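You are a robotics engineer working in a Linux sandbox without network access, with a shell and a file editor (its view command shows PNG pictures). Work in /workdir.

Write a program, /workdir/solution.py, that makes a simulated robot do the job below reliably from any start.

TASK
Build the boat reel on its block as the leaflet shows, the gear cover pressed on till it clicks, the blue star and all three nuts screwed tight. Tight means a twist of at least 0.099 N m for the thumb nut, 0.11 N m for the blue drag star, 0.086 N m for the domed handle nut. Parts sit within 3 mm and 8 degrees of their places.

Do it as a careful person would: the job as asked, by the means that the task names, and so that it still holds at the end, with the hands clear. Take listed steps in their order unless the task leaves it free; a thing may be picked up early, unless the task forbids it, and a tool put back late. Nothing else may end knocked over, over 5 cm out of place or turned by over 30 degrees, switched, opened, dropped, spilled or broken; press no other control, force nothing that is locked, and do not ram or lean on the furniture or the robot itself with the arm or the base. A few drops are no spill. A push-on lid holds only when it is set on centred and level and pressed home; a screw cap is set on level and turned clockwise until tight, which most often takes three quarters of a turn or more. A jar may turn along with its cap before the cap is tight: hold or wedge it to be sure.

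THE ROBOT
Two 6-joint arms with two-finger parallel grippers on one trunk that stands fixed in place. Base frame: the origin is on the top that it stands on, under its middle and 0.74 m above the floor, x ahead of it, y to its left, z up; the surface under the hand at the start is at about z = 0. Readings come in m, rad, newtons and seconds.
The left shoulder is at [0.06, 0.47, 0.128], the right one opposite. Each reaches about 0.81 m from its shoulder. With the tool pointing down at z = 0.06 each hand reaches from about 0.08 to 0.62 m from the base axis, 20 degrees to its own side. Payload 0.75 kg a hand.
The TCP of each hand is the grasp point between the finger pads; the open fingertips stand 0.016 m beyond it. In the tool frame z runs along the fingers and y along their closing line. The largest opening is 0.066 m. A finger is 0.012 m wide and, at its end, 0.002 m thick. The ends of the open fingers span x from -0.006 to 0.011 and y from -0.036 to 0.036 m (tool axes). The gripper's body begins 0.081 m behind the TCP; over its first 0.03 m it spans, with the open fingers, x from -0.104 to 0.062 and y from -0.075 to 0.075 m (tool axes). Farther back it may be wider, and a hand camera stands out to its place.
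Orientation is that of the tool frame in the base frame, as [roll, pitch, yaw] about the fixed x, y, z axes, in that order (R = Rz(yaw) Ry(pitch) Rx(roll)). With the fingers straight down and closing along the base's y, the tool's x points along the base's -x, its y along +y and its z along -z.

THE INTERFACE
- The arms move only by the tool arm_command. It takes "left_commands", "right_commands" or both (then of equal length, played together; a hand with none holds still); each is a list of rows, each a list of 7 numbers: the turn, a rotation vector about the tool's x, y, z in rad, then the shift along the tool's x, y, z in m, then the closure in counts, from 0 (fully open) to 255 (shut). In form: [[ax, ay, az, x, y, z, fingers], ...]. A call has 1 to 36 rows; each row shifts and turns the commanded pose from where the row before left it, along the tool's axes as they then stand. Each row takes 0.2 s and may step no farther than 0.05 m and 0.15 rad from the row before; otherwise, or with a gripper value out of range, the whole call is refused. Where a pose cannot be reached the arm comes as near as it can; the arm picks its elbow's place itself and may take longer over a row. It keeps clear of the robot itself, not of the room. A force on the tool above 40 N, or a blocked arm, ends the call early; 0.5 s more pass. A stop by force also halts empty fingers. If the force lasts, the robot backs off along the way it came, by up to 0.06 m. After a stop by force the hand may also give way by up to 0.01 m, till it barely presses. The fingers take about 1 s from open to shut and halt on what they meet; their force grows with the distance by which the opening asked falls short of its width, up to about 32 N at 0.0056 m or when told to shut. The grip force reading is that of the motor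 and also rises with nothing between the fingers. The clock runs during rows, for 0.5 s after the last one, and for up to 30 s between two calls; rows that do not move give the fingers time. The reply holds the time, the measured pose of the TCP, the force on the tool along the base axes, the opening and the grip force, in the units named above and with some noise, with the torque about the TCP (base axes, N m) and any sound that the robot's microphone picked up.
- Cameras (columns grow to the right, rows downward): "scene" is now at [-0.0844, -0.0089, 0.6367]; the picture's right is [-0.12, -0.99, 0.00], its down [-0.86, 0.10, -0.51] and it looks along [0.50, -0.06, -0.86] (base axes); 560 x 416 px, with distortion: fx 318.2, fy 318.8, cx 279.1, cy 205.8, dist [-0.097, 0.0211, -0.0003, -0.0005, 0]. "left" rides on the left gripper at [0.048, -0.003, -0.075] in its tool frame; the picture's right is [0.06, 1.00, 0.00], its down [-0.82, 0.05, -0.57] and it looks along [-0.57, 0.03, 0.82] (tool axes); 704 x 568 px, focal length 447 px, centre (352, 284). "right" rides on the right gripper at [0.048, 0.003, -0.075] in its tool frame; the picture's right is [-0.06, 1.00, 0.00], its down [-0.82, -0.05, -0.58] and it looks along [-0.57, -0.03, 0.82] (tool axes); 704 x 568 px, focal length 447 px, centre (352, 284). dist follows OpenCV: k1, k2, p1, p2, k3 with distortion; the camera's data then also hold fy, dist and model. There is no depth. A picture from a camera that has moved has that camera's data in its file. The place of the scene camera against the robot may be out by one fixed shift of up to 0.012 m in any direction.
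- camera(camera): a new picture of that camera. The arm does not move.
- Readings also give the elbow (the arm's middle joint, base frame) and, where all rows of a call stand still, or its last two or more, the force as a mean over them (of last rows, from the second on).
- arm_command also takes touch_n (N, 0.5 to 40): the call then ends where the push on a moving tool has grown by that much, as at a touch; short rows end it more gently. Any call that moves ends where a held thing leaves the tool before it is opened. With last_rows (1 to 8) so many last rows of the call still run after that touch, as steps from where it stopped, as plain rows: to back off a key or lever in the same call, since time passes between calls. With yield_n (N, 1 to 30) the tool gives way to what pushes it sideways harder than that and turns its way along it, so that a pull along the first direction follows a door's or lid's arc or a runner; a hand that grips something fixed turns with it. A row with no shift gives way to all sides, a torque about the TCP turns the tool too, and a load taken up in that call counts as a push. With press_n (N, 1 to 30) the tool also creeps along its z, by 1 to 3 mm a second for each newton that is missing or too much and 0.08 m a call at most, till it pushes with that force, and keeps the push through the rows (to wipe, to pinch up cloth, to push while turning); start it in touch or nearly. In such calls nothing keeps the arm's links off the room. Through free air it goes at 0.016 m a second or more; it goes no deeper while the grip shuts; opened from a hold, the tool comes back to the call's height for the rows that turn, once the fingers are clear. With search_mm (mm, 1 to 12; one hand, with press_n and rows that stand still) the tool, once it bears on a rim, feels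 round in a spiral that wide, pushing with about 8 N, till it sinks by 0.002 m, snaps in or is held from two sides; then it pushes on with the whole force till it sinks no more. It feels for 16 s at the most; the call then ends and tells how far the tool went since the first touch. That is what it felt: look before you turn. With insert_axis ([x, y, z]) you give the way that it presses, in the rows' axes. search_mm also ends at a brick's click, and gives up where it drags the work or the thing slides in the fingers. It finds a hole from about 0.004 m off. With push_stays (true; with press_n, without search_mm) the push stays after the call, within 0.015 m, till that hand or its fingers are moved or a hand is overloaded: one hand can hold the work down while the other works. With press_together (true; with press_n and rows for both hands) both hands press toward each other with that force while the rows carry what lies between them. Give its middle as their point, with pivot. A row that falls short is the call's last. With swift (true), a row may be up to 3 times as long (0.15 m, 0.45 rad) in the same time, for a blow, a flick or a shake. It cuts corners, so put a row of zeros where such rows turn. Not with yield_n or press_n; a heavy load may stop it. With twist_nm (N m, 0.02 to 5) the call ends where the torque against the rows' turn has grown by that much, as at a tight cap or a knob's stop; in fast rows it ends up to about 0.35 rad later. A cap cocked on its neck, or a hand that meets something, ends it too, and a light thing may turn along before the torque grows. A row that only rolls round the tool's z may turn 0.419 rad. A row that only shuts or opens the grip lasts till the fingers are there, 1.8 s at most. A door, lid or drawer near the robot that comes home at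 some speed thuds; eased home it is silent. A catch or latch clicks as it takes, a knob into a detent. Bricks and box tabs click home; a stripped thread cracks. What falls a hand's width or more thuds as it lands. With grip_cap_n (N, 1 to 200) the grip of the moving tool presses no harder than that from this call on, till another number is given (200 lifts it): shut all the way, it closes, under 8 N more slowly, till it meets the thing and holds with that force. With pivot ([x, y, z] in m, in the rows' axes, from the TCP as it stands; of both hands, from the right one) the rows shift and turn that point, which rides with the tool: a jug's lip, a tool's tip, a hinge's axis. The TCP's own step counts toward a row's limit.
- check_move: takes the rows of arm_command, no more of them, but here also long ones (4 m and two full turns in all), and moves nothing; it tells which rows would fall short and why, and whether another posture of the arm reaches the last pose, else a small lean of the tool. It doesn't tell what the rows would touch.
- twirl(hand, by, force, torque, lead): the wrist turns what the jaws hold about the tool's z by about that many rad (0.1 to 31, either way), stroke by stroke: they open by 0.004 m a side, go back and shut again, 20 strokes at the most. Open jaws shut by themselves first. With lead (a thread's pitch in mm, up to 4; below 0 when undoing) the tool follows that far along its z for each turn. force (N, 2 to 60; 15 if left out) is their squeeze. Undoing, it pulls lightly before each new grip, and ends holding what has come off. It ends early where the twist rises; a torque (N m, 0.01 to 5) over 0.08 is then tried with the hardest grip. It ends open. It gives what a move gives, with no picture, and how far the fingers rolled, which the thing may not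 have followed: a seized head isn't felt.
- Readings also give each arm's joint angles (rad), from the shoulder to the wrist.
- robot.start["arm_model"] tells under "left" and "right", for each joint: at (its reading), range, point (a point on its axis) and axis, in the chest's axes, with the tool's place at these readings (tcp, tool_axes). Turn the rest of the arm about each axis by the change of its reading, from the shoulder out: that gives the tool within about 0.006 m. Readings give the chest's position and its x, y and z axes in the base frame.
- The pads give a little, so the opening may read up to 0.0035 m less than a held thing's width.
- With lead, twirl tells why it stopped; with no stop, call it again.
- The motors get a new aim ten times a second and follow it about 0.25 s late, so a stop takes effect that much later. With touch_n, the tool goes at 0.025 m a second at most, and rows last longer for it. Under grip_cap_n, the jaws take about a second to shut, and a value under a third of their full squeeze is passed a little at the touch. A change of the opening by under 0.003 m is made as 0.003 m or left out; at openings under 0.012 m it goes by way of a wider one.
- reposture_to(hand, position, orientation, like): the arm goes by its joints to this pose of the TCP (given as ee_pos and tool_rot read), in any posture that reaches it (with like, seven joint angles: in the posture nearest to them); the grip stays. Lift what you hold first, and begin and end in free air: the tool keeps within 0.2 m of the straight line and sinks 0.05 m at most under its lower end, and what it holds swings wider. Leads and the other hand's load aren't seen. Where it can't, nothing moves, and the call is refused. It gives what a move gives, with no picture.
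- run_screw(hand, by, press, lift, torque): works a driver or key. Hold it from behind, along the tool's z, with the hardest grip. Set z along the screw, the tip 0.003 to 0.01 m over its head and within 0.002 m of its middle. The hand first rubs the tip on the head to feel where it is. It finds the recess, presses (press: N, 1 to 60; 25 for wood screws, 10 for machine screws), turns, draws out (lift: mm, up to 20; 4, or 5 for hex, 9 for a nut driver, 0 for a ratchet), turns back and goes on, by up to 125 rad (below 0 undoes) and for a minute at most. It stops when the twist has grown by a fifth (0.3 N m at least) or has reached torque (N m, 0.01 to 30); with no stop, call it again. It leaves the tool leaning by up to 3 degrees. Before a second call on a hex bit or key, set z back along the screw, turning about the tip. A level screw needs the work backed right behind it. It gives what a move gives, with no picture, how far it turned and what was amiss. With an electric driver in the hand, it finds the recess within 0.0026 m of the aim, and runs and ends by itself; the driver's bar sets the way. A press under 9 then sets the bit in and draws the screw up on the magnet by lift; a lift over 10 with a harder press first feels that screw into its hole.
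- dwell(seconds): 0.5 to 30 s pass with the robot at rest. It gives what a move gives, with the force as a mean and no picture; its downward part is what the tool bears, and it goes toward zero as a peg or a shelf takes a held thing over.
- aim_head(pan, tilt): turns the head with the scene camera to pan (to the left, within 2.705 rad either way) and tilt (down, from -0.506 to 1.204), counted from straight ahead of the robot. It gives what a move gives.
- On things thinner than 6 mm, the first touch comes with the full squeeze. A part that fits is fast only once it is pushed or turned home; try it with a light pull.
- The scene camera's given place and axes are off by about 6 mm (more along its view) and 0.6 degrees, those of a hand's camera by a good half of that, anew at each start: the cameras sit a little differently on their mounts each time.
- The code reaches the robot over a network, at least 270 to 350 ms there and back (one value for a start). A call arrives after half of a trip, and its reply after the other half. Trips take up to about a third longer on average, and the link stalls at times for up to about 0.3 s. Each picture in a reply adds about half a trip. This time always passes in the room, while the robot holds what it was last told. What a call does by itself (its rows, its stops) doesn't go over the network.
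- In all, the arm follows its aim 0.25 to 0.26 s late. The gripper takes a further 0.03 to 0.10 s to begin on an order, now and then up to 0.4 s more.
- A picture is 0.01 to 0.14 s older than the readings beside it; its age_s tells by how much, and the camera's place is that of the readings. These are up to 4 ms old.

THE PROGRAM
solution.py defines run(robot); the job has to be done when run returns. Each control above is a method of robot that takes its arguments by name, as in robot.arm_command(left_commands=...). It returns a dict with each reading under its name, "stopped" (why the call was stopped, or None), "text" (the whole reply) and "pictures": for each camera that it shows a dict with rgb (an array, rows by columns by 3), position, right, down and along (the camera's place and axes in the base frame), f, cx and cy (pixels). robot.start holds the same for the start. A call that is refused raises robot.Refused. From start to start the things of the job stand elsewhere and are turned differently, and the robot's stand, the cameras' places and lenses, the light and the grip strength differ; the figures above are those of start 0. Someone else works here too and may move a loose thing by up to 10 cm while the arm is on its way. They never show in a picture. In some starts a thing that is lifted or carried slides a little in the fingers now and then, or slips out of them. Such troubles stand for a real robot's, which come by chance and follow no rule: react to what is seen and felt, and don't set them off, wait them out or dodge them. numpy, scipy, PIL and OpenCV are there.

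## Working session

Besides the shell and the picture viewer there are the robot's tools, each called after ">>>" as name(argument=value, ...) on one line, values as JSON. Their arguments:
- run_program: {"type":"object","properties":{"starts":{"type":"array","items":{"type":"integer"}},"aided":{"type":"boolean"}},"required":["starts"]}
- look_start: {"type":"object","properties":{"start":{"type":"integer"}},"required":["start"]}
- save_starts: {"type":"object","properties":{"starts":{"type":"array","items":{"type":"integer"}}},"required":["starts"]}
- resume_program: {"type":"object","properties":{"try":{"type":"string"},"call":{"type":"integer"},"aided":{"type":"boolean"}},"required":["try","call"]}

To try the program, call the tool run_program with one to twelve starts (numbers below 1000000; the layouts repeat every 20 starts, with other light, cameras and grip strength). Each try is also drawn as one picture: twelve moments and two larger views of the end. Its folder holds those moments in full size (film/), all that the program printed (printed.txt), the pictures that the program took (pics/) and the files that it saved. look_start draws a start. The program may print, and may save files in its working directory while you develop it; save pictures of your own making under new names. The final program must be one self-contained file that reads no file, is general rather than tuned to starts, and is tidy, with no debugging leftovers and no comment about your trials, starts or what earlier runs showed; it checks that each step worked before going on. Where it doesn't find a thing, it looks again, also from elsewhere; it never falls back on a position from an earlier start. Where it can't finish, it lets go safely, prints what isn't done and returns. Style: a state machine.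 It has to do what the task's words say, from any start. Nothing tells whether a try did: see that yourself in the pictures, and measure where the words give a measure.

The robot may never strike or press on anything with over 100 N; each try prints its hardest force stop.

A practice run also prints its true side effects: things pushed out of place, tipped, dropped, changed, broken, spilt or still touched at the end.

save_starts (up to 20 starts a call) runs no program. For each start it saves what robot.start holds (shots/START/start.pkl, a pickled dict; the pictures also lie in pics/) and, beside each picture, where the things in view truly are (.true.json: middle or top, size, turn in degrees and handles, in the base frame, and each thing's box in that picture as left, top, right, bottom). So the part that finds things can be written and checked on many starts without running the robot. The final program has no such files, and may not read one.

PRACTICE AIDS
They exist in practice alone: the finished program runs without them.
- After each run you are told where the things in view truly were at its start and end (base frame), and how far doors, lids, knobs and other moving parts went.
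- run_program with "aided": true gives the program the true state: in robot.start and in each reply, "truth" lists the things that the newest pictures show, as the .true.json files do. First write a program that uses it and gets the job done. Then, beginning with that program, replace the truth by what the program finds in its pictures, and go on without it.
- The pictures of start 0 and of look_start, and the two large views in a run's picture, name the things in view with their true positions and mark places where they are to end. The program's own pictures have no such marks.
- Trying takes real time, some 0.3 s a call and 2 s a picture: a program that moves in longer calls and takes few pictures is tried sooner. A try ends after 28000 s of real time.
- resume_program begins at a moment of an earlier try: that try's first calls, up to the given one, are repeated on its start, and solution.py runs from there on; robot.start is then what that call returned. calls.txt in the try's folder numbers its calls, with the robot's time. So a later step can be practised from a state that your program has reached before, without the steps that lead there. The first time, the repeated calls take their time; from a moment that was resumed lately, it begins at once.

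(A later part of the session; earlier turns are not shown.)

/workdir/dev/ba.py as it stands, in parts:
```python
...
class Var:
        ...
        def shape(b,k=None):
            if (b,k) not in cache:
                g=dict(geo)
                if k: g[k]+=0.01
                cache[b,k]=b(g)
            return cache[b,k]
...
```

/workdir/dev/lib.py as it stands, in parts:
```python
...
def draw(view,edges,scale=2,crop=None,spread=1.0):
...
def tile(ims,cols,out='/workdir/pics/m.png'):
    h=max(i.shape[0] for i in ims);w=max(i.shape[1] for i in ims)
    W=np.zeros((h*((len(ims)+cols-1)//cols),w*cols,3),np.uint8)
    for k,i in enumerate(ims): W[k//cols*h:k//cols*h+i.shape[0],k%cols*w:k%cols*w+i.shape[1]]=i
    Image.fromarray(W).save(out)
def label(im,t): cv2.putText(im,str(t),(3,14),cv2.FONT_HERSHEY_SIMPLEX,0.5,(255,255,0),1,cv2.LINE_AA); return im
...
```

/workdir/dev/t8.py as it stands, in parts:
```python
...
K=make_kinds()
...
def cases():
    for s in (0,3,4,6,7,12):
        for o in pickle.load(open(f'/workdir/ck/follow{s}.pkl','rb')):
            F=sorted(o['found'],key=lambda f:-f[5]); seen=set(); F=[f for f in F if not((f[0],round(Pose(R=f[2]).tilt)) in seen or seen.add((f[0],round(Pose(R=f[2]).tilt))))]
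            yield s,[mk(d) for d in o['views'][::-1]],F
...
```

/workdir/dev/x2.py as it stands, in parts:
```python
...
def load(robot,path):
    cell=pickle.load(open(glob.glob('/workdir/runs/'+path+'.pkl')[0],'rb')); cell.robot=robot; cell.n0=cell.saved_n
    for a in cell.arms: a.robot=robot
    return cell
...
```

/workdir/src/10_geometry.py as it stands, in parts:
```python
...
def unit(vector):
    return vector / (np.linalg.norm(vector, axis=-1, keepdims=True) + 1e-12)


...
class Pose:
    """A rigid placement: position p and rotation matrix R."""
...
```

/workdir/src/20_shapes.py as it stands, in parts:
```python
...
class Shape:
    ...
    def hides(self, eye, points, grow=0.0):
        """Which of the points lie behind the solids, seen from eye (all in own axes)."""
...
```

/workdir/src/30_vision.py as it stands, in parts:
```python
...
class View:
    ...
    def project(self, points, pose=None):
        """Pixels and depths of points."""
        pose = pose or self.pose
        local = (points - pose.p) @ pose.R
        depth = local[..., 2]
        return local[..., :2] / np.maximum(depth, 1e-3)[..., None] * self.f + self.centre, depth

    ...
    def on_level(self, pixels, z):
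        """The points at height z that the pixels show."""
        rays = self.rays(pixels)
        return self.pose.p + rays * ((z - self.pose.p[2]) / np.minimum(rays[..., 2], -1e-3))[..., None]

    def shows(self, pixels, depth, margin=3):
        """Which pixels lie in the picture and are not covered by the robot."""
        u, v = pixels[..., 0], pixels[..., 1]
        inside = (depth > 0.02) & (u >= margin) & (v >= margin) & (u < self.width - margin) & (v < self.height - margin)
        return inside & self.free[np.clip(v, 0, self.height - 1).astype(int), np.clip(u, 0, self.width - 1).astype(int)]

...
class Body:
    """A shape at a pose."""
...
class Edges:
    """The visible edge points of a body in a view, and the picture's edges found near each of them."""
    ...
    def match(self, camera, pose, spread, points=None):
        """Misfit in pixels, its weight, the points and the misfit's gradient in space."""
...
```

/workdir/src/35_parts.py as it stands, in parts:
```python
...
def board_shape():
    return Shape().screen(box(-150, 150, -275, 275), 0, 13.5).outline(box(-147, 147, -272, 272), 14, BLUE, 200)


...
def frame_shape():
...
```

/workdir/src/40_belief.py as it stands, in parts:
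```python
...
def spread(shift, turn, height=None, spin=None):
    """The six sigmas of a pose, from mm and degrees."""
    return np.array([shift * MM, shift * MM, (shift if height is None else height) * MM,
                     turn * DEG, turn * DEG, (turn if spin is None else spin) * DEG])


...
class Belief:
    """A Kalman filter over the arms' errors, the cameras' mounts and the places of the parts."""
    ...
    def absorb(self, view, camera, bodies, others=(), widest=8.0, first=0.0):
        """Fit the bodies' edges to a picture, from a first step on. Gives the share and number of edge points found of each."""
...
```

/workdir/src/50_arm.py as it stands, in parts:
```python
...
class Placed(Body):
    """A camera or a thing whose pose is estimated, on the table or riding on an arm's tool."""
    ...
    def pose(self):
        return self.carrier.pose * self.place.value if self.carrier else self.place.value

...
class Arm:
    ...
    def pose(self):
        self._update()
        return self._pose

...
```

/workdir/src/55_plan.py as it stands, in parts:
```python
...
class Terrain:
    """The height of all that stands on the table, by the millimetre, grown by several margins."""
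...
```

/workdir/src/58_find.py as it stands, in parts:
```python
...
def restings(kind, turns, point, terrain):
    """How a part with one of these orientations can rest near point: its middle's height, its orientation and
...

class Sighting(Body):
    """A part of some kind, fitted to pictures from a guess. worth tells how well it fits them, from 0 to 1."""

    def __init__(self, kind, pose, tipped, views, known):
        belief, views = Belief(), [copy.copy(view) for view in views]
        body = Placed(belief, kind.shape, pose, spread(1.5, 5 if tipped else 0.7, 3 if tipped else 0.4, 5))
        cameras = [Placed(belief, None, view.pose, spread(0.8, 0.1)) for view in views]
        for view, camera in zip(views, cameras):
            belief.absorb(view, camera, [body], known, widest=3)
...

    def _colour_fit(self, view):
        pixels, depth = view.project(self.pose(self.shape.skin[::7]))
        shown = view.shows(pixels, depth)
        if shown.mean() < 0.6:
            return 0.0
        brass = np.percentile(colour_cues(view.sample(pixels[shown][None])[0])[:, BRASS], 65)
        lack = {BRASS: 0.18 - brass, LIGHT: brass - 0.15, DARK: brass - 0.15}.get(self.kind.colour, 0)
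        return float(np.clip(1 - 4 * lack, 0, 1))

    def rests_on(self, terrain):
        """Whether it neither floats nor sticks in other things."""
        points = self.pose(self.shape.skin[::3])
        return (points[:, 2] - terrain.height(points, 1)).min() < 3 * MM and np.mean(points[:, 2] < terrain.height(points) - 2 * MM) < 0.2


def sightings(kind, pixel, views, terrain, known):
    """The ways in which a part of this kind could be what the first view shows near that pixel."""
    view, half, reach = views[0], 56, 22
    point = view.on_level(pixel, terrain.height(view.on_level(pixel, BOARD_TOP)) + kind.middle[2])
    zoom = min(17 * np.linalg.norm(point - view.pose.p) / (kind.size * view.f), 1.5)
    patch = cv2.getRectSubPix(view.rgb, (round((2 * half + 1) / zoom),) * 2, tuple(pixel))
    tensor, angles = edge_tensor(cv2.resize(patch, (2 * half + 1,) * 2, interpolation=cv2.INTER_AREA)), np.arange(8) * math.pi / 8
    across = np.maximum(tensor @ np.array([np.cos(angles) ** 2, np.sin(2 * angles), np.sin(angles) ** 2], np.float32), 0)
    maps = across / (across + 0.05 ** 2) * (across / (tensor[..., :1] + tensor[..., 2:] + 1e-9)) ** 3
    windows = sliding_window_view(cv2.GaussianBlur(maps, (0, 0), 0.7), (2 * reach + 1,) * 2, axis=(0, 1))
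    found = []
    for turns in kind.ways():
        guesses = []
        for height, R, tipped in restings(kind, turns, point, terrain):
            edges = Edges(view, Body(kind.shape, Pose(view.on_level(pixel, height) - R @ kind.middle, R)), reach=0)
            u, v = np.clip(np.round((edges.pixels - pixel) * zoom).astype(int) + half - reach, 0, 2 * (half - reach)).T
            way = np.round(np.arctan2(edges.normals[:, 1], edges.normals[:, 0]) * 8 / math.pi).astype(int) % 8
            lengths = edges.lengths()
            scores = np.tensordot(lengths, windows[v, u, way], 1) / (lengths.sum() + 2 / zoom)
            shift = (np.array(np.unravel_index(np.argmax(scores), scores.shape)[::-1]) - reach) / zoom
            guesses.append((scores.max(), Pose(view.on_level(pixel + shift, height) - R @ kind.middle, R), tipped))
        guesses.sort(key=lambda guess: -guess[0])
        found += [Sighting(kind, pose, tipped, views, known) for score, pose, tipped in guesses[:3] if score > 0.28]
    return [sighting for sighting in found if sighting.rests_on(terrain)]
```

```bash
cd /workdir/dev; cat lib.py harness.py x3.py job.py replay.py; echo ------; cat x2.py; echo -----; cat t8.py t9.py t10.py; echo ----; cat t_plan.py; cat ../tools/L.py ../tools/rec.py; ls ../ck ../tools; df -h /workdir
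```

```text
"""Loads the parts of the program into one namespace for offline work."""
import glob,os,json,pickle,sys
for _f in sorted(glob.glob('/workdir/src/*.py')): exec(compile(open(_f).read(),_f,'exec'))
from PIL import Image
np.set_printoptions(precision=2,suppress=True,linewidth=220,legacy="1.25")
def loadpic(png):
    d=json.load(open(png[:-4]+'.json')); d['rgb']=np.array(Image.open(png).convert('RGB')); return d
def draw(view,edges,scale=2,crop=None,spread=1.0):
    im=np.clip(view.rgb,0,255).astype(np.uint8).copy(); im[~view.free]//=2
    x0,y0,x1,y1=crop or (0,0,view.width,view.height)
    im=cv2.resize(im[y0:y1,x0:x1],None,fx=scale,fy=scale,interpolation=cv2.INTER_CUBIC)
    for e in edges:
        if not len(e.points): continue
        m,w,world,_=e.match(view.pose,e.body.pose,spread)
        px=view.project(world)[0]
        for p,ww in zip(px,w/np.maximum(e.weights,1e-6)):
            c=((p-[x0,y0]+0.5)*scale-0.5)*16
            cv2.circle(im,(int(c[0]),int(c[1])),16,(0,255,0) if ww>0.5 else (255,0,255),-1,cv2.LINE_AA,4)
    return im
def tile(ims,cols,out='/workdir/pics/m.png'):
    h=max(i.shape[0] for i in ims);w=max(i.shape[1] for i in ims)
    W=np.zeros((h*((len(ims)+cols-1)//cols),w*cols,3),np.uint8)
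    for k,i in enumerate(ims): W[k//cols*h:k//cols*h+i.shape[0],k%cols*w:k%cols*w+i.shape[1]]=i
    Image.fromarray(W).save(out)
def label(im,t): cv2.putText(im,str(t),(3,14),cv2.FONT_HERSHEY_SIMPLEX,0.5,(255,255,0),1,cv2.LINE_AA); return im
def ortho(view,pose,x0,x1,y0,y1,z,s=6,grid=10,gamma=0.7):
    """Top view in a part's axes (mm): picture right = -y, up = +x."""
    Y,X=np.meshgrid(np.arange(y1,y0,-1/s),np.arange(x1,x0,-1/s))
    P=pose(np.stack([X,Y,np.full_like(X,z)],-1)*MM)
    im=view.sample(view.project(P)[0]); im=(255*(np.clip(im,0,255)/255)**gamma).astype(np.uint8).copy()
    for x in range(int(np.ceil(x0/grid))*grid,int(x1)+1,grid):
        cv2.putText(im,str(x),(0,int((x1-x)*s)+3),0,0.35,(255,255,0))
        for y in range(int(np.ceil(y0/grid))*grid,int(y1)+1,grid): cv2.circle(im,(int(round((y1-y)*s)),int(round((x1-x)*s))),1,(0,255,0),-1)
    for y in range(int(np.ceil(y0/grid))*grid,int(y1)+1,grid): cv2.putText(im,str(y),(int((y1-y)*s)-8,im.shape[0]-3),0,0.35,(255,255,0))
    return im
def plot(series,title='',w=560,h=260,lines=False):
    """series: list of (x,y[,colour])"""
    im=np.full((h,w,3),255,np.uint8); X=np.concatenate([s[0] for s in series]);Y=np.concatenate([s[1] for s in series])
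    x0,x1,y0,y1=X.min(),X.max()+1e-9,Y.min(),Y.max()+1e-9
    fx=lambda x:int(40+(x-x0)/(x1-x0)*(w-50)); fy=lambda y:int(h-18-(y-y0)/(y1-y0)*(h-30))
    def ticks(a,b):
        s=10**np.floor(np.log10((b-a)/3)); s*=[1,2,5,10][np.searchsorted([1.5,3,7],(b-a)/5/s)]; return np.arange(np.ceil(a/s)*s,b,s)
    for t in ticks(x0,x1): cv2.line(im,(fx(t),0),(fx(t),h-16),(220,)*3); cv2.putText(im,'%g'%round(t,6),(fx(t)-8,h-4),0,.35,(0,0,0))
    for t in ticks(y0,y1): cv2.line(im,(36,fy(t)),(w,fy(t)),(220,)*3); cv2.putText(im,'%g'%round(t,6),(2,fy(t)+3),0,.35,(0,0,0))
    for k,s in enumerate(series):
        c=[(200,0,0),(0,0,220),(0,150,0),(200,120,0),(150,0,150),(0,150,150)][k%6]; P=[(fx(a),fy(b)) for a,b in zip(s[0],s[1])]
        for p in P: cv2.circle(im,p,2,c,-1)
        if lines: cv2.polylines(im,[np.array(P)],False,c,1,cv2.LINE_AA)
    cv2.putText(im,title,(44,12),0,.45,(0,0,0)); return im
"""Development only: records all calls, replays them offline."""
import pickle, copy, numpy as np, cv2, os
def pack(r):
    r=dict(r)
    if r.get('pictures'): r['pictures']={k:dict(v,rgb=cv2.imencode('.png',np.ascontiguousarray(v['rgb']),[cv2.IMWRITE_PNG_COMPRESSION,1])[1]) for k,v in r['pictures'].items()}
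    return r
def unpack(r):
    r=dict(r)
    if r.get('pictures'): r['pictures']={k:dict(v,rgb=cv2.imdecode(v['rgb'],1)) for k,v in r['pictures'].items()}
    return r
class Recorder:
    def __init__(s,robot,name='rec.pkl'):
        s._r=robot; s.start=robot.start; s.Refused=robot.Refused; s._f=open(name,'wb'); s.n=0; s.note('start',{},pack(robot.start))
    def note(s,name,kw,r): pickle.dump((name,kw,r),s._f); s._f.flush()
    def __getattr__(s,name):
        if name.startswith('_'): raise AttributeError(name)
        def f(**kw):
            r=getattr(s._r,name)(**kw); s.n+=1; s.note(name,kw,pack(r)); return r
        return f
    def __reduce__(s): return (str,('robot',))
def records(path):
    f=open(path,'rb')
    while True:
        try: yield pickle.load(f)
        except EOFError: return
class End(Exception): pass
class Replay:
    """Gives back the recorded replies; calls are matched by name in order."""
    class Refused(Exception): pass
        s.L=[l for l in records(path) if l[0]!='note']; s.start=unpack(s.L[0][2]); s.n=0
    def note(s,*a): pass
    def __getattr__(s,name):
        if name.startswith('_'): raise AttributeError(name)
        def f(**kw):
            if s.n+1>=len(s.L): raise End()
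            if name=='camera':
                while s.L[s.n+1][0]!='camera':
                    s.n+=1
                    if s.n+1>=len(s.L): raise End()
            elif s.L[s.n+1][0]=='camera':
                return next(l[2] for l in s.L[s.n::-1] if l[0]!='camera')
            s.n+=1; return unpack(s.L[s.n][2])
        return f
    def __reduce__(s): return (str,('robot',))
exec(open('/workdir/dev/truthpose.py').read())
import time
def true_things(cell):
    T=cell.robot.camera(camera='scene').get('truth')
    if T is None: return []
    T=T['things'] if isinstance(T,dict) else T
    if not hasattr(cell,'B'): cell.B=np.array([t for t in T if t['name']=='steel drag disc'][0]['centre'])*[1,1,0]-[.085,0,0]
    return [dict(t,centre=np.array(t['centre'])-cell.B) for t in T]
NSHOT=[0]; VERBOSE=[0]; FOCUS=[None]
def now(cell): return max(a.reply['t'] for a in cell.arms)
_look=Cell.look
def look(cell,arm):
    focus=FOCUS[0] if FOCUS[0] in cell.parts else None; before=arm.pose; pb=focus.place.value if focus else None
    v=_look(cell,arm); bs=cell.bodies(); NSHOT[0]+=1; v.n=NSHOT[0]; tag=sys._getframe(2 if sys._getframe(1).f_code.co_name=='look' else 1).f_code.co_name
    im=draw(v,[Edges(v,b,bs,3) for b in bs],scale=1); label(im,f'{NSHOT[0]} {tag}'); Image.fromarray(im).save(f'L{NSHOT[0]:03d}.jpg',quality=88)
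    print(f'    look {NSHOT[0]} {tag} {arm.side[0]}: arm',(arm.pose.minus(before)[:3]*1e3).round(1),('part %s sup %.2f/%d'%((focus.place.value.minus(pb)*([1e3]*3+[1/DEG]*3)).round(1),*v.support[focus]) if focus in v.support else ''),'frame %.2f/%d'%v.support[cell.frame],'ABSENT '+str([p.kind.name if hasattr(p,'kind') else 'leaflet' for p in v.absent]) if v.absent else '')
    return v
Cell.look=look
def show(s): return '%s@%s t%.0f w%.2f e%.1f'%(s.kind.name,(s.middle*1e3).round(),s.pose.tilt/DEG,s.worth,s.evidence)
_note=Search.note
def snote(self,found):
    top=sorted(found,key=lambda s:-s.evidence); seen=set(); top=[s for s in top if not((s.kind,round(s.pose.tilt)) in seen or seen.add((s.kind,round(s.pose.tilt))))]
    print('  note t=%.0f look %d:'%(now(self.cell),NSHOT[0]),sys._getframe(1).f_code.co_name,*[show(s)+' |' for s in top[:3]],(self.examined[-1]*1e3).round() if not top and self.examined else ''); _note(self,found)
Search.note=snote
def compare(cell):
    for t in true_things(cell):
        if t['name'] in NAMES:
            P=[p for p in cell.parts if p.kind.name==NAMES[t['name']]]
            if not P: print('  CMP MISSING',t['name'],t['centre']*1e3); continue
            p=min(P,key=lambda p:np.linalg.norm(p.pose(p.kind.middle)-t['centre'])); d=(p.pose(p.kind.middle)-t['centre'])*1e3
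            if np.linalg.norm(d)>3 or abs(p.pose.tilt/DEG-t['tilt'])>3: print('  CMP OFF',t['name'],d.round(1),round(p.pose.tilt/DEG),t['tilt'])
def job(robot):
    t0=time.time(); cell=Cell(robot); cell.find_board()
    views=[v for arm in cell.arms for v in cell.calibrate(arm)]
    print('calibrated',now(cell),time.process_time()); s=Search(cell)
    for v in views: s.study(v)
    for kind in cell.missing:
        if kind.stand: s.expect(kind,[kind.stand])
    s.run(); print('RESULT missing',[k.name for k in cell.missing],'t',now(cell),'looks',NSHOT[0],'real %.0f'%(time.time()-t0),'cpu %.0f'%time.process_time())
    for arm in cell.arms: cell.travel(arm,cell.parking(arm))
    compare(cell); cell.saved_n=robot.n; pickle.dump(cell,open('found.pkl','wb'))
import sys,time,os; sys.path.insert(0,'/workdir/dev')
import lib, harness
from lib import *
os.makedirs('/workdir/ck/rp',exist_ok=True); os.chdir('/workdir/ck/rp')
exec(open('/workdir/dev/x3.py').read(),lib.__dict__); exec(open('/workdir/dev/job.py').read(),lib.__dict__)
def replay(run):
    try: lib.job(harness.Replay(glob.glob(f'/workdir/runs/{run}')[0]+'/rec.pkl'))
    except harness.End: pass
------
exec(open('/workdir/dev/truthpose.py').read())
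import time
def true_things(cell):
    T=cell.robot.camera(camera='scene')['truth']
    T=T['things'] if isinstance(T,dict) else T
    if not hasattr(cell,'B'): cell.B=np.array([t for t in T if t['name']=='steel drag disc'][0]['centre'])*[1,1,0]-[.085,0,0]
    return [dict(t,centre=np.array(t['centre'])-cell.B) for t in T]
def seed(cell,T):
    for t in T:
        if t['name'] not in NAMES: continue
        k=cell.kinds[NAMES[t['name']]]; pose=true_pose(t,k); flat=t['tilt']<.05
        cell.parts.append(Part(cell.belief,k,pose,spread(1.2,.2 if flat else 3,.3 if flat else 1,2)))
def save(cell,name):
    n=cell.robot.n+getattr(cell,'n0',0); cell.saved_n=n
    pickle.dump(cell,open(f'{name}.pkl','wb')); print('== checkpoint',name,'call',n,os.getcwd())
def load(robot,path):
    cell=pickle.load(open(glob.glob('/workdir/runs/'+path+'.pkl')[0],'rb')); cell.robot=robot; cell.n0=cell.saved_n
    for a in cell.arms: a.robot=robot
    return cell
NSHOT=[0]; FOCUS=[None]; VERBOSE=[1]
_look=Cell.look
def look(cell,arm):
    focus=FOCUS[0]; before=arm.pose; pb=focus.place.value if focus else None
    v=_look(cell,arm); bs=cell.bodies(); NSHOT[0]+=1; tag=sys._getframe(2 if sys._getframe(1).f_code.co_name=='look' else 1).f_code.co_name
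    im=draw(v,[Edges(v,b,bs,3) for b in bs],scale=1); label(im,f'{NSHOT[0]} {tag}'); Image.fromarray(im).save(f'L{NSHOT[0]:03d}.jpg',quality=90)
    if VERBOSE[0]: print(f'  look {NSHOT[0]} {tag}: arm',(arm.pose.minus(before)[:3]*1e3),('part %s sup %.2f/%d'%(focus.place.value.minus(pb)*([1e3]*3+[1/DEG]*3),*v.support[focus]) if focus in v.support else ''),'ABSENT '+str([p.kind.name for p in v.absent]) if v.absent else '')
    return v
Cell.look=look
def st(arm,tag,part=None,place=None):
    r=arm.reply; s=arm.side; rel=(place().inv()*part.pose if place else part.pose) if part else None
    print(f'  {tag}: t={r["t"]:.0f} gap %.1f f %.1f'%(arm.gap*1e3,r[s+'_finger_force']),'F',np.array(r[s+'_ft_force']),(r['stopped'] or '')[:60],('part %s tilt %.1f yaw %.1f'%(rel.p*1e3,rel.tilt/DEG,rel.yaw/DEG) if part else ''),*[l for l in r['text'].split('\n') if 'sound' in l or 'hear' in l or 'click' in l])
def extra(arm): print('    |'+'\n    |'.join(l for l in arm.reply['text'].split('\n') if not l.startswith(('left_','right_','t:','chest','head')) and 'joints allow' not in l))
def truth_of(cell,name):
    for t in true_things(cell):
        if NAMES.get(t['name'])==name and np.linalg.norm((t['centre']-SPINDLE)[:2])<.06: print('  TRUE',name,np.round((t['centre']-SPINDLE)*1e3,1),t['foot_top_z'],'yaw',t['yaw'],'tilt',t['tilt'],{k:v for k,v in t.items() if k not in('name','centre','size','yaw','tilt','foot_top_z','box')} or '')
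def setup(robot):
    cell=Cell(robot); cell.scene=cell.find_board(); seed(cell,true_things(cell)); VERBOSE[0]=0
    for arm in cell.arms: cell.calibrate(arm)
    VERBOSE[0]=1; return cell
def note(h,tag):
    arm=h.arm; r=arm.reply; s=arm.side; rel=h.offset
    print(f'  {tag}: t={r["t"]:.0f} gap %.1f'%(arm.gap*1e3),'Mz %.2f'%r[s+'_moment'][2],'Fz %.0f'%r[s+'_ft_force'][2],'part %s tilt %.1f yaw %.1f'%(rel.p*1e3,rel.tilt/DEG,rel.yaw/DEG),'tip',(h.place.inv()(arm.pose(TIP*UP))*1e3),(r['stopped'] or '')[:70],*[l for l in r['text'].split('\n') if not l.startswith(('left_','right_','t:','chest','head','stopped')) and 'joints allow' not in l])
Handling.note=note
def noted(name):
    f=getattr(Handling,name)
    def g(h,*a,**k):
        FOCUS[0]=h.part
        try: return f(h,*a,**k)
        finally: h.note(name+' '+' '.join('%.1f'%(x*1e3 if x<1 else x) for x in a if isinstance(x,(int,float))))
    setattr(Handling,name,g)
for _n in ('pick','centre','lower','press'): noted(_n)
def fetch(cell,seat):
    """Picks the part for this seat and holds it over the pin."""
    part=next(p for p in cell.parts if p.kind.name==seat.kind and not p.seat); FOCUS[0]=part; print('#',seat.kind)
    for _ in range(4):
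        plan=Plan(cell.arms,cell.terrain(part),part.kind,seat,cell.place_of(seat)); arm,like,hold=plan.grasp(part.pose)
        h=Handling(cell,arm,part); h.pick(like,hold)
        dest,final=plan.destination(arm,part.place.value.inv())
        if final: break
        print('  stage'); h.target=dest; h.carry(.004); h.lower(-.0005); h.let_go(); part.loosen(.5,.5); h.look()
    h.seat=seat; h.target=cell.place_of(seat).inv()*dest
    h.carry(seat.top+.002); h.centre(seat.top+.002); print('  ',arm.side,'q',arm.q,'lean %.1f'%(math.acos(-arm.pose.R[2,2])/DEG))
    return h
def finish(h):
    cell,arm,part=h.cell,h.arm,h.part
    h.let_go(); part.place.value=cell.frame.pose.inv()*h.place*Pose(R=rot_z(h.offset.yaw)); cell.jolt(); cell.belief.forget(part.place,spread(.5,1,1.5,2)); part.seat=h.seat
    cell.look(arm); h.note('left'); print('  frame',(cell.frame.pose.p-SPINDLE)*1e3,'%.1f'%(cell.frame.pose.yaw/DEG)); truth_of(cell,h.seat.kind)
def mount(cell,seat):
    h=fetch(cell,seat); cell.h=h
    if not h.slide_on(): raise Trouble('stuck')
    if h.kind.torque: h.screw()
    if h.kind.name=='gear cover':
        for f in (12,20,28): h.press(f)
    finish(h); save(cell,'s%d'%SEATS.index(seat))
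-----
import sys; sys.path.insert(0,'/workdir/dev')
from lib import *
K=make_kinds()
def mk(d):
    v=View.__new__(View); v.rgb=d[0].astype(np.float32); v.free,v.f,v.centre,v.pose=d[1],d[2],d[3],Pose(d[4],d[5]); v.height,v.width=v.free.shape; return v
def cases():
    for s in (0,3,4,6,7,12):
        for o in pickle.load(open(f'/workdir/ck/follow{s}.pkl','rb')):
            F=sorted(o['found'],key=lambda f:-f[5]); seen=set(); F=[f for f in F if not((f[0],round(Pose(R=f[2]).tilt)) in seen or seen.add((f[0],round(Pose(R=f[2]).tilt))))]
            yield s,[mk(d) for d in o['views'][::-1]],F
if __name__=='__main__':
  ims=[]
  for s,views,F in cases():
    if len(F)>1 and F[0][4]>.7 and F[1][5]>.6*F[0][5]:
        for f in F[:2]:
          for v in views[:2]:
            b=Body(K[f[0]].shape,Pose(f[1],f[2])); h=40; x,y=np.clip(v.project(Pose(F[0][1],F[0][2])(K[F[0][0]].middle))[0].astype(int),h,[704-h,568-h])
            ims.append(label(draw(v,[Edges(v,b,[],3)],3,(x-h,y-h,x+h,y+h)),f'{s} {f[0]} {b.pose.tilt/DEG:.0f} {f[4]:.2f}'))
  tile(ims,8)
from t8 import *; import harness,lib
sys.modules['lib']=lib
out=[]
for s,views,F in cases():
    if str(s) not in sys.argv[1].split(',') or F[0][4]<.7: continue
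    cell=pickle.load(open(f'/workdir/runs/030_start{s}/found.pkl','rb')); known=[Body(frame_shape(),Pose(SPINDLE)),Body(board_shape(),Pose())]; ter=Terrain(cell.ground,known[:1])
    for v in views: v.rgb=v.rgb.astype(np.uint8)
    c=Pose(F[0][1],F[0][2])(K[F[0][0]].middle); px=views[0].project(c)[0]+[3,-4]
    S=[x for k in K.values() if not k.stand for x in sightings(k,px,views,ter,known)]
    out.append((s,F[0],[(x.kind.name,x.pose.p,x.pose.R,x.raw,x._colour_fit(views[0]),x.middle-c) for x in S]))
pickle.dump(out,open(sys.argv[2],'wb'))
import sys; sys.path.insert(0,'/workdir/dev')
from lib import *
for s,F0,S in pickle.load(open('/workdir/ck/g1.pkl','rb'))+pickle.load(open('/workdir/ck/g2.pkl','rb')):
    rows=[]
    for n,p,R,raw,col,d in S:
        L,sh,tr,fl=raw.T; w=L/(L.sum()+1); W=eval(sys.argv[1])*col; rows.append((W,n,Pose(p,R),w@sh,w@tr,w@fl,L.mean()))
    rows.sort(key=lambda r:-r[0]); keep=[]
    for r in rows:
        if not any(k[1]==r[1] and abs(k[2].R[:,2]@r[2].R[:,2])>.9 and (k[2].R[:,2]@r[2].R[:,2]>0 or r[1] not in('thumb nut','domed nut')) for k in keep): keep.append(r)
    print(s,*['%-9s t%3.0f W%.2f (%.2f %.2f f%.2f L%2.0f) |'%(r[1][:9],r[2].tilt/DEG,r[0],*r[3:]) for r in keep[:2]])
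----
import sys,time; sys.path.insert(0,'/workdir/dev'); sys.path.insert(0,'/workdir/tools')
from lib import *
from truth import things
exec(open('/workdir/dev/truthpose.py').read())
K=make_kinds()
class R0: start=pickle.load(open('/workdir/shots/0/start.pkl','rb'))
def trial(s,seed,verbose=True):
    rng=np.random.default_rng(seed); T=things(s); B=np.array([t for t in T if t['name']=='steel drag disc'][0]['centre'])*[1,1,0]-[.085,0,0]
    bel=Belief(); arms=[Arm(R0,side,bel,Pose(-B)) for side in('left','right')]
    for a in arms: a.offsets.value=rng.normal(size=6)*np.array([1.3,1,1.2,3,1.8,3])*DEG
    l=([t for t in T if 'leaflet' in t['name']]+[dict(centre=B+[.289,0,0],yaw=-90)])[0]; ground=Terrain.bare(Pose(-B),Pose(np.array(l['centre'])-B-[.0965,0,0],rot_z((l['yaw']+90)*DEG))); frame=Body(frame_shape(),Pose(SPINDLE)); parts=[]
    for t in T:
        if t['name'] in NAMES: k=K[NAMES[t['name']]]; b=Body(k.shape,true_pose(t,k,B)); b.kind=k; b.done=False; parts.append(b)
    out=[]; worst=0
    place=lambda seat:Pose(SPINDLE)*Pose([0,0,.0845*(seat.host!='frame')])*Pose(seat.point)
    built=[Body(K[seat.kind].shape,place(seat)) for seat in SEATS]
    for part in parts:
        if np.linalg.norm((part.pose.p-SPINDLE)[:2])<.15 and part.kind.rolls or part.kind.name=='gear cover':
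            n=[seat.kind for seat in SEATS].index(part.kind.name); rest=[frame]+[p for p in parts if p is not part]
            late=Plan(arms,Terrain(ground,rest+built[:n]),part.kind,SEATS[n],place(SEATS[n])); late.grasp(part.pose)
            if late.cost>8:
                now=Plan(arms,Terrain(ground,rest),part.kind,SEATS[n],place(SEATS[n]),False); g=now.grasp(part.pose)
                if now.cost<late.cost-1: part.pose=now.destination(g[0],g[2])[0]; out.append('EARLY %s %.0f/%.0f'%(part.kind.name,now.cost,late.cost))
    for seat in SEATS:
        part=next(p for p in parts if p.kind.name==seat.kind and not p.done); host=frame if seat.host=='frame' else next(p for p in parts if p.kind.name==seat.host)
        txt=''
        for n in range(5):
            ter=Terrain(ground,[frame]+[p for p in parts if p is not part]); plan=Plan(arms,ter,part.kind,seat,host.pose*Pose(seat.point))
            g=plan.grasp(part.pose)
            if not g: txt+=' NO GRASP'; break
            arm,like,hold=g; d=plan.destination(arm,hold); lean=lambda P:round(math.acos(-(P*hold).R[2,2])/DEG)
            if not d: txt+=' NO DEST'; break
            txt+=' %s%d>%d'%(arm.side[0],lean(like),lean(d[0]))+('[%.0f]'%plan.cost if n==0 else ''); part.pose=d[0]; worst=max(worst,plan.cost)
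            if d[1]: txt+='b%.1f'%(arm.joints_for((d[0]*hold).p+seat.top*UP,(d[0]*hold).R)[2]-.196); break
        else: txt+=' LOOP'
        part.pose=host.pose*Pose(seat.point); part.done=True; out+=[seat.kind.split()[0][:5]+txt]*bool(txt.count('>')!=1 or plan.cost>6)
    print(s,' | '.join(out))
t0=time.time()
for s in eval(sys.argv[1]): trial(s,s+int(sys.argv[2]))
print(time.time()-t0)
import sys,glob; from PIL import Image
run=sys.argv[1]; d=sorted(glob.glob(f'/workdir/runs/{run}*'))[-1]; ns=[int(a) for a in sys.argv[2:]]
ims=[Image.open(f'{d}/L{n:03d}.jpg').crop((102,60,602,500)) for n in ns]; c=min(len(ims),3); W=Image.new('RGB',(500*c,440*((len(ims)+c-1)//c)))
for k,i in enumerate(ims): W.paste(i,(k%c*500,k//c*440))
W.save('/workdir/pics/m.png')
import sys,glob; sys.path.insert(0,'/workdir/dev'); import harness,numpy as np
d=sorted(glob.glob(f'/workdir/runs/{sys.argv[1]}*'))[-1]; L=list(harness.records(d+'/rec.pkl'))
for n in eval('list(range(len(L)))['+sys.argv[2]+']'):
    name,kw,r=L[n]; s='left' if 'left_commands' in kw or kw.get('hand')=='left' or kw.get('camera')=='left' else 'right'
    rows=kw.get(s+'_commands',[]); print(n,name,s,len(rows),{k:v for k,v in kw.items() if 'commands' not in k and k not in('hand','camera','like','position','orientation')},r.get('t'),r.get(s+'_ee_pos'),r.get(s+'_finger_gap'),r.get(s+'_ft_force'),r.get('stopped') or '',*[l for l in r.get('text','').split('\n') if 'sound' in l])
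../ck:
cal.pkl
f1.pkl
f2.pkl
follow0.pkl
follow12.pkl
follow3.pkl
follow4.pkl
follow6.pkl
follow7.pkl
g1.pkl
g2.pkl
nut_above.pkl
plate.pkl
plate_above.pkl
rp
spool.pkl
spool_above.pkl

../tools:
L.py
mont.py
rec.py
truth.py
Filesystem      Size  Used Avail Use% Mounted on
/dev/vda        252G  4.5G   77G   6% /
```

```bash
cd /workdir/dev; cat truthpose.py ../tools/truth.py; cat > t11.py <<'E'
from t8 import *; import harness,lib
sys.modules['lib']=lib
ims=[]
for s,views,F in cases():
    if s not in (6,12,4) or F[0][4]<.7 or not any(f[0]=='thumb nut' and Pose(R=f[2]).tilt>1 and f[4]>.7 for f in F): continue
    cell=pickle.load(open(f'/workdir/runs/030_start{s}/found.pkl','rb')); known=[Body(frame_shape(),Pose(SPINDLE)),Body(board_shape(),Pose())]; ter=Terrain(cell.ground,known[:1])
    for v in views: v.rgb=v.rgb.astype(np.uint8)
    c=Pose(F[0][1],F[0][2])(K[F[0][0]].middle); px=views[0].project(c)[0]+[3,-4]
    S=sorted([x for k in (K['thumb nut'],K['pinion']) for x in sightings(k,px,views,ter,known)],key=lambda x:-x.worth)
    print(s,c,[(x.kind.name,round(x.pose.tilt/DEG),x.pose.R[:,2].round(2),x.raw.round(2).tolist()) for x in S[:3]])
    for x in [None]+S[:2]:
        for v in views[:2]:
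            h=32; u,w=np.clip(v.project(c)[0].astype(int),h,[704-h,568-h])
            ims.append(label(draw(v,[Edges(v,x,[],3)] if x else [],4,(u-h,w-h,u+h,w+h)),f'{s} {x.kind.name} {x.pose.tilt/DEG:.0f} {x.worth:.2f}' if x else s))
tile(ims,6)
E
python t11.py
```

```text
NAMES={'spool with yellow line':'spool','steel pinion':'pinion','brass main gear':'main gear','black drag disc':'black disc','steel drag disc':'steel disc','brass spacer sleeve':'sleeve','crank handle':'crank','thumb nut':'thumb nut','black gear cover':'gear cover','blue drag star':'drag star','domed handle nut':'domed nut','side plate':'side plate'}
def true_pose(t,kind,B=np.zeros(3)):
    """Roughly, from the truth's rounded figures."""
    c=np.array(t['centre'])-B; n=kind.name; yaw=t['yaw']*DEG+math.pi/2; tilt=t['tilt']*DEG
    mid={'side plate':[0,-.0112,.032],'gear cover':[0,.0062,.011],'drag star':[0,-.002,.0045],'crank':[0,0,.0135]}.get(n,[0,0,kind.height/2])
    if tilt>2.5: R=rot_x(math.pi)
    elif tilt>1: R=rot_z(yaw-math.pi/2)@rot_x(math.pi/2)
    elif tilt>.05:
        out=np.array([0,np.sign(c[1]),0]) if abs(c[1])-.275>abs(c[0])-.15 else np.array([np.sign(c[0]),0,0])
        R=rot(np.cross(UP,out)*tilt)@rot_z(yaw)
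    else: R=rot_z(yaw)
    p=c-R@mid
    if tilt<.05: p[2]=t['foot_top_z'][0]
    return Pose(p,R)
import json
def things(s):
    out=[]
    for c in ('scene','left','right'):
        for t in json.load(open(f'/workdir/shots/{s}/pics/000_{c}.true.json'))['things']:
            if not any(o['name']==t['name'] and o['centre']==t['centre'] for o in out): out.append(t)
    return out
4 [0.18 0.04 0.01] [('thumb nut', 180, array([-0.,  0., -1.]), [[39.53, 0.88, 0.83, 0.75], [14.42, 0.91, 0.89, 0.44]]), ('thumb nut', 0, array([-0.,  0.,  1.]), [[30.0, 0.83, 0.78, 0.53], [12.49, 0.81, 0.57, 0.0]]), ('pinion', 0, array([0., 0., 1.]), [[15.96, 0.82, 0.79, 0.47], [5.14, 0.77, 0.51, 0.39]])]
6 [-0.16  0.27  0.01] [('pinion', 90, array([1.  , 0.02, 0.  ]), [[12.6, 0.85, 0.67, 0.18], [10.79, 0.85, 0.69, 0.56], [9.39, 0.91, 0.68, 0.26]]), ('pinion', 0, array([-0., -0.,  1.]), [[16.75, 0.88, 0.67, 0.78], [15.32, 0.81, 0.46, 0.67], [9.15, 0.86, 0.53, 0.0]]), ('thumb nut', 91, array([ 0.02, -1.  , -0.02]), [[27.16, 0.81, 0.73, 0.76], [20.23, 0.72, 0.45, 0.64], [16.66, 0.94, 0.82, 0.78]])]
12 [0.01 0.29 0.01] [('pinion', 90, array([-0.,  1., -0.]), [[12.35, 0.79, 0.67, 0.23], [11.92, 0.88, 0.73, 0.21], [11.0, 0.72, 0.57, 0.27]]), ('thumb nut', 88, array([ 1.  , -0.  ,  0.03]), [[26.93, 0.76, 0.65, 0.86], [26.11, 0.87, 0.72, 0.74], [27.85, 0.69, 0.45, 0.74]]), ('thumb nut', 89, array([-1.  , -0.  ,  0.01]), [[27.89, 0.78, 0.7, 0.87], [25.95, 0.82, 0.69, 0.83], [28.55, 0.67, 0.51, 0.52]])]
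```

View /workdir/pics/m.png

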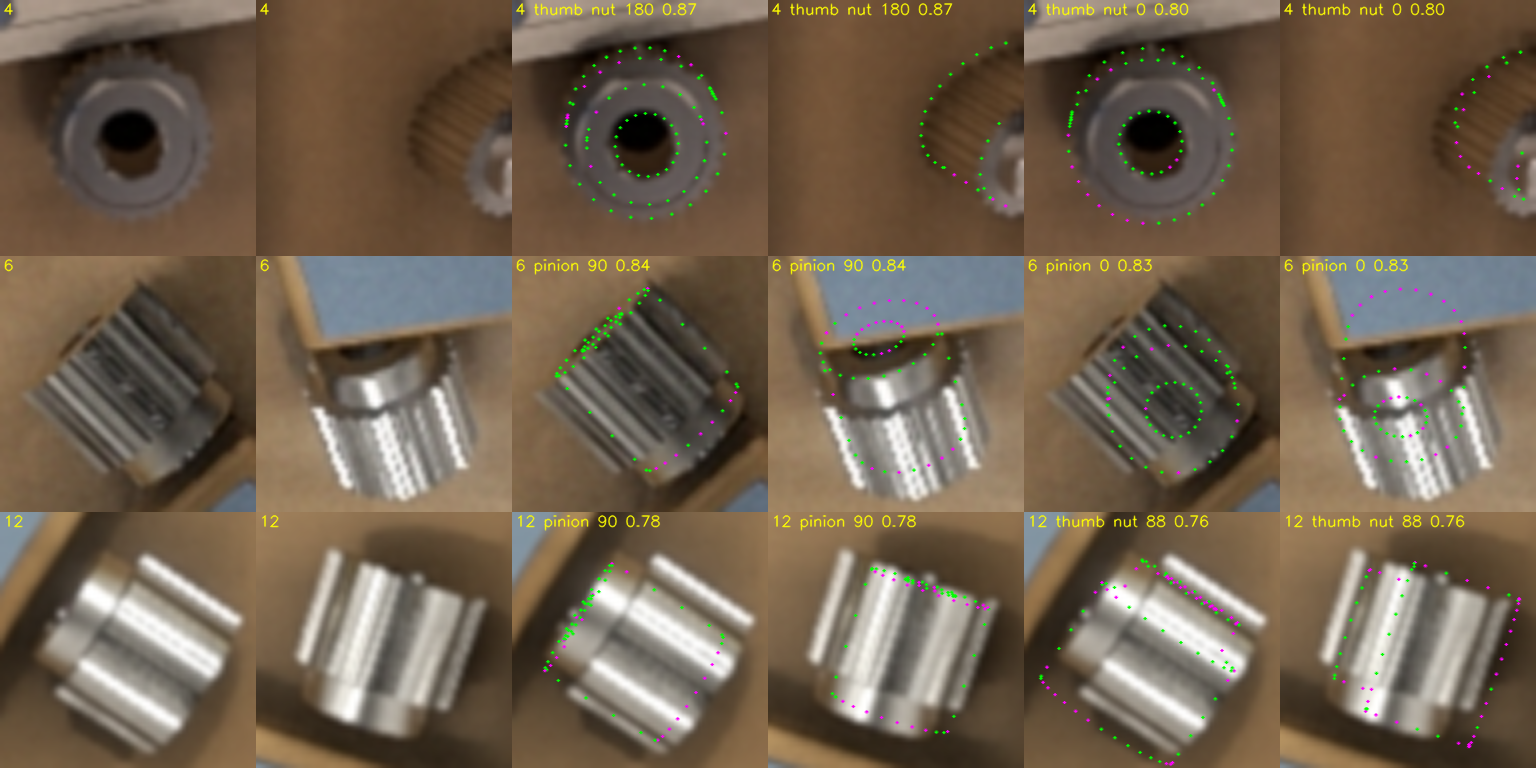

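```bash
cd /workdir; python - <<'E'
p='src/58_find.py'; s=open(p).read()
a=s.index('class Sighting(Body):'); 
s=s[:a]+'''def even_places(edges, known, count):
    """Pixels on a body's bare surface, away from its edges, each with a way along which the picture should not change."""
    view, body = edges.view, edges.body
    some = slice(None, None, len(body.shape.skin) // count + 1)
    points, walls = body.pose(body.shape.skin[some]), body.shape.walls[some]
    pixels, depth = view.project(points)
    bare = view.shows(pixels, depth) & ~np.any([other.hides(view.pose.p, points, -0.5 * MM) for other in (body, *known)], axis=0)
    bare &= np.linalg.norm(pixels[:, None] - edges.pixels, axis=2).min(axis=1, initial=np.inf) > 3.5
    up = unit(view.project(points + 0.1 * MM * body.pose.R[:, 2])[0] - pixels)
    return np.vstack([pixels[bare], pixels[bare & ~walls]]), np.vstack([up[bare], up[bare & ~walls, ::-1] * [1, -1]])


class Sighting(Body):
    """A part of some kind, fitted to pictures from a guess. worth tells how well it fits them, from 0 to 1."""

    def __init__(self, kind, pose, tipped, views, known):
        belief, views = Belief(), [copy.copy(view) for view in views]
        body = Placed(belief, kind.shape, pose, spread(1.5, 5 if tipped else 0.7, 3 if tipped else 0.4, 5))
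        cameras = [Placed(belief, None, view.pose, spread(0.8, 0.1)) for view in views]
        for view, camera in zip(views, cameras):
            belief.absorb(view, camera, [body], known, widest=3)
        super().__init__(kind.shape, body.pose)
        for view, camera in zip(views, cameras):
            view.pose = camera.pose
        self.kind, self.tipped, self.middle = kind, tipped, self.pose(kind.middle)
        self.raw = raw = np.array([self._fit(view, known) for view in views])
        lengths, shares, true, flaws = raw.T
        self.worth = shares @ lengths / (lengths.sum() + 1) * self._colour_fit(views[0])
        self.evidence = (self.worth - 0.5) * lengths.sum() / len(views)

    def _fit(self, view, known):
        """How much of its edges the view shows, the share that is found, and the share of its surface that is not plain."""
        edges = Edges(view, self, known, 3)
        if len(edges.points) < 5:
            return 0, 0, 0, 0
        across, along = view.slopes(edges.pixels, edges.normals), view.slopes(edges.pixels, edges.normals[:, ::-1] * [1, -1])
        lengths, found = edges.lengths(), edges.match(view.pose, self.pose, 1.0)[1] / edges.weights / 0.8
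        true = found * np.clip(2 * across / (across + along + 1e-9) - 0.5, 0, 1)
        pixels, ways = even_places(edges, known, 600)
        slopes = view.slopes(pixels, ways) if len(pixels) else np.zeros(1)
        return lengths.sum(), found @ lengths / lengths.sum(), true @ lengths / lengths.sum(), np.mean(slopes / (slopes + 0.07 ** 2))

'''+s[s.index('    def _colour_fit'):]
a=s.index('    found = []\n    for turns in kind.ways()')
s=s[:a]+'''
    def responses(pixels, ways):
        """For each shift of the pixels: how clearly the picture changes there along the ways."""
        u, v = np.clip(np.round((pixels - pixel) * zoom).astype(int) + half - reach, 0, 2 * (half - reach)).T
        return windows[v, u, np.round(np.arctan2(ways[:, 1], ways[:, 0]) * 8 / math.pi).astype(int) % 8]

    found = []
    for turns in kind.ways():
        guesses = []
        for height, R, tipped in restings(kind, turns, point, terrain):
            edges = Edges(view, Body(kind.shape, Pose(view.on_level(pixel, height) - R @ kind.middle, R)), reach=0)
            lengths, uneven = edges.lengths(), responses(*even_places(edges, (), 200))
            scores = (np.tensordot(lengths, responses(edges.pixels, edges.normals), 1) / (lengths.sum() + 2 / zoom)
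                      - 0.5 * uneven.sum(axis=0) / (len(uneven) + 3))
            shift = (np.array(np.unravel_index(np.argmax(scores), scores.shape)[::-1]) - reach) / zoom
            guesses.append((scores.max(), Pose(view.on_level(pixel + shift, height) - R @ kind.middle, R), tipped))
        guesses.sort(key=lambda guess: -guess[0])
        DBG.append((kind.name,[(round(g[0],2),g[1].R[:,2].round(1)) for g in guesses[:4]]))
        found += [Sighting(kind, pose, tipped, views, known) for score, pose, tipped in guesses[:3] if score > 0.15]
    return [sighting for sighting in found if sighting.rests_on(terrain)]
DBG=[]
'''
open(p,'w').write(s)
E
cd dev; sed -i 's/^    for x in \[None\]+S\[:2\]:/    print(*DBG,sep="\\n"); DBG.clear()\n&/' t11.py; python t11.py
```

```text
4 [0.18 0.04 0.01] [('thumb nut', 180, array([ 0.,  0., -1.]), [[39.57, 0.87, 0.82, 0.61], [13.55, 0.89, 0.84, 0.43]]), ('thumb nut', 0, array([-0.,  0.,  1.]), [[30.0, 0.83, 0.78, 0.39], [12.49, 0.81, 0.57, 0.0]]), ('pinion', 0, array([0., 0., 1.]), [[15.96, 0.82, 0.79, 0.34], [5.14, 0.77, 0.51, 0.39]])]
('thumb nut', [(0.46, array([0., 0., 1.])), (0.35, array([0., 0., 1.]))])
('thumb nut', [(0.36, array([1., 0., 0.])), (0.34, array([-1. , -0.3,  0. ])), (0.33, array([-0.3,  1. ,  0. ])), (0.33, array([-1. ,  0.3,  0. ]))])
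('thumb nut', [(0.46, array([ 0.,  0., -1.])), (0.41, array([ 0.,  0., -1.]))])
('pinion', [(0.48, array([0., 0., 1.])), (0.39, array([0., 0., 1.]))])
('pinion', [(0.33, array([0., 1., 0.])), (0.33, array([-0.3,  1. ,  0. ])), (0.32, array([0.5, 0.9, 0. ])), (0.32, array([1. , 0.3, 0. ]))])
6 [-0.16  0.27  0.01] [('thumb nut', 90, array([-1.  , -0.04, -0.  ]), [[27.9, 0.9, 0.73, 0.12], [25.89, 0.91, 0.76, 0.7], [16.76, 0.9, 0.68, 0.29]]), ('pinion', 90, array([1.  , 0.02, 0.  ]), [[12.6, 0.85, 0.67, 0.18], [10.79, 0.85, 0.69, 0.55], [9.39, 0.91, 0.68, 0.26]]), ('pinion', 0, array([-0., -0.,  1.]), [[16.75, 0.88, 0.67, 0.64], [15.32, 0.81, 0.46, 0.66], [9.15, 0.86, 0.53, 0.0]])]
('thumb nut', [(0.29, array([0., 0., 1.])), (0.28, array([0., 0., 1.]))])
('thumb nut', [(0.4, array([-1.,  0.,  0.])), (0.36, array([-0., -1.,  0.])), (0.35, array([-1.,  0.,  0.])), (0.35, array([1., 0., 0.]))])
('thumb nut', [(0.28, array([ 0.,  0., -1.])), (0.27, array([ 0.,  0., -1.]))])
('pinion', [(0.26, array([0., 0., 1.])), (0.26, array([0., 0., 1.]))])
('pinion', [(0.45, array([1., 0., 0.])), (0.41, array([1., 0., 0.])), (0.35, array([1. , 0.3, 0. ])), (0.33, array([1. , 0.3, 0. ]))])
12 [0.01 0.29 0.01] [('thumb nut', 90, array([ 0.01,  1.  , -0.01]), [[27.17, 0.89, 0.71, 0.1], [26.38, 0.9, 0.73, 0.05], [22.23, 0.91, 0.72, 0.08]]), ('pinion', 90, array([-0.,  1., -0.]), [[12.35, 0.79, 0.67, 0.23], [11.92, 0.88, 0.73, 0.21], [11.0, 0.72, 0.57, 0.27]]), ('thumb nut', 180, array([-0., -0., -1.]), [[40.26, 0.69, 0.54, 0.63], [38.18, 0.68, 0.51, 0.68], [28.19, 0.78, 0.6, 0.56]])]
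('thumb nut', [(0.33, array([0., 0., 1.])), (0.33, array([0., 0., 1.]))])
('thumb nut', [(0.44, array([0., 1., 0.])), (0.41, array([0., 1., 0.])), (0.4, array([-0., -1.,  0.])), (0.4, array([-0., -1.,  0.]))])
('thumb nut', [(0.36, array([ 0.,  0., -1.])), (0.35, array([ 0.,  0., -1.]))])
('pinion', [(0.28, array([0., 0., 1.])), (0.27, array([0., 0., 1.]))])
('pinion', [(0.47, array([0., 1., 0.])), (0.45, array([0., 1., 0.])), (0.41, array([0.3, 1. , 0. ])), (0.41, array([0.3, 1. , 0. ]))])
```

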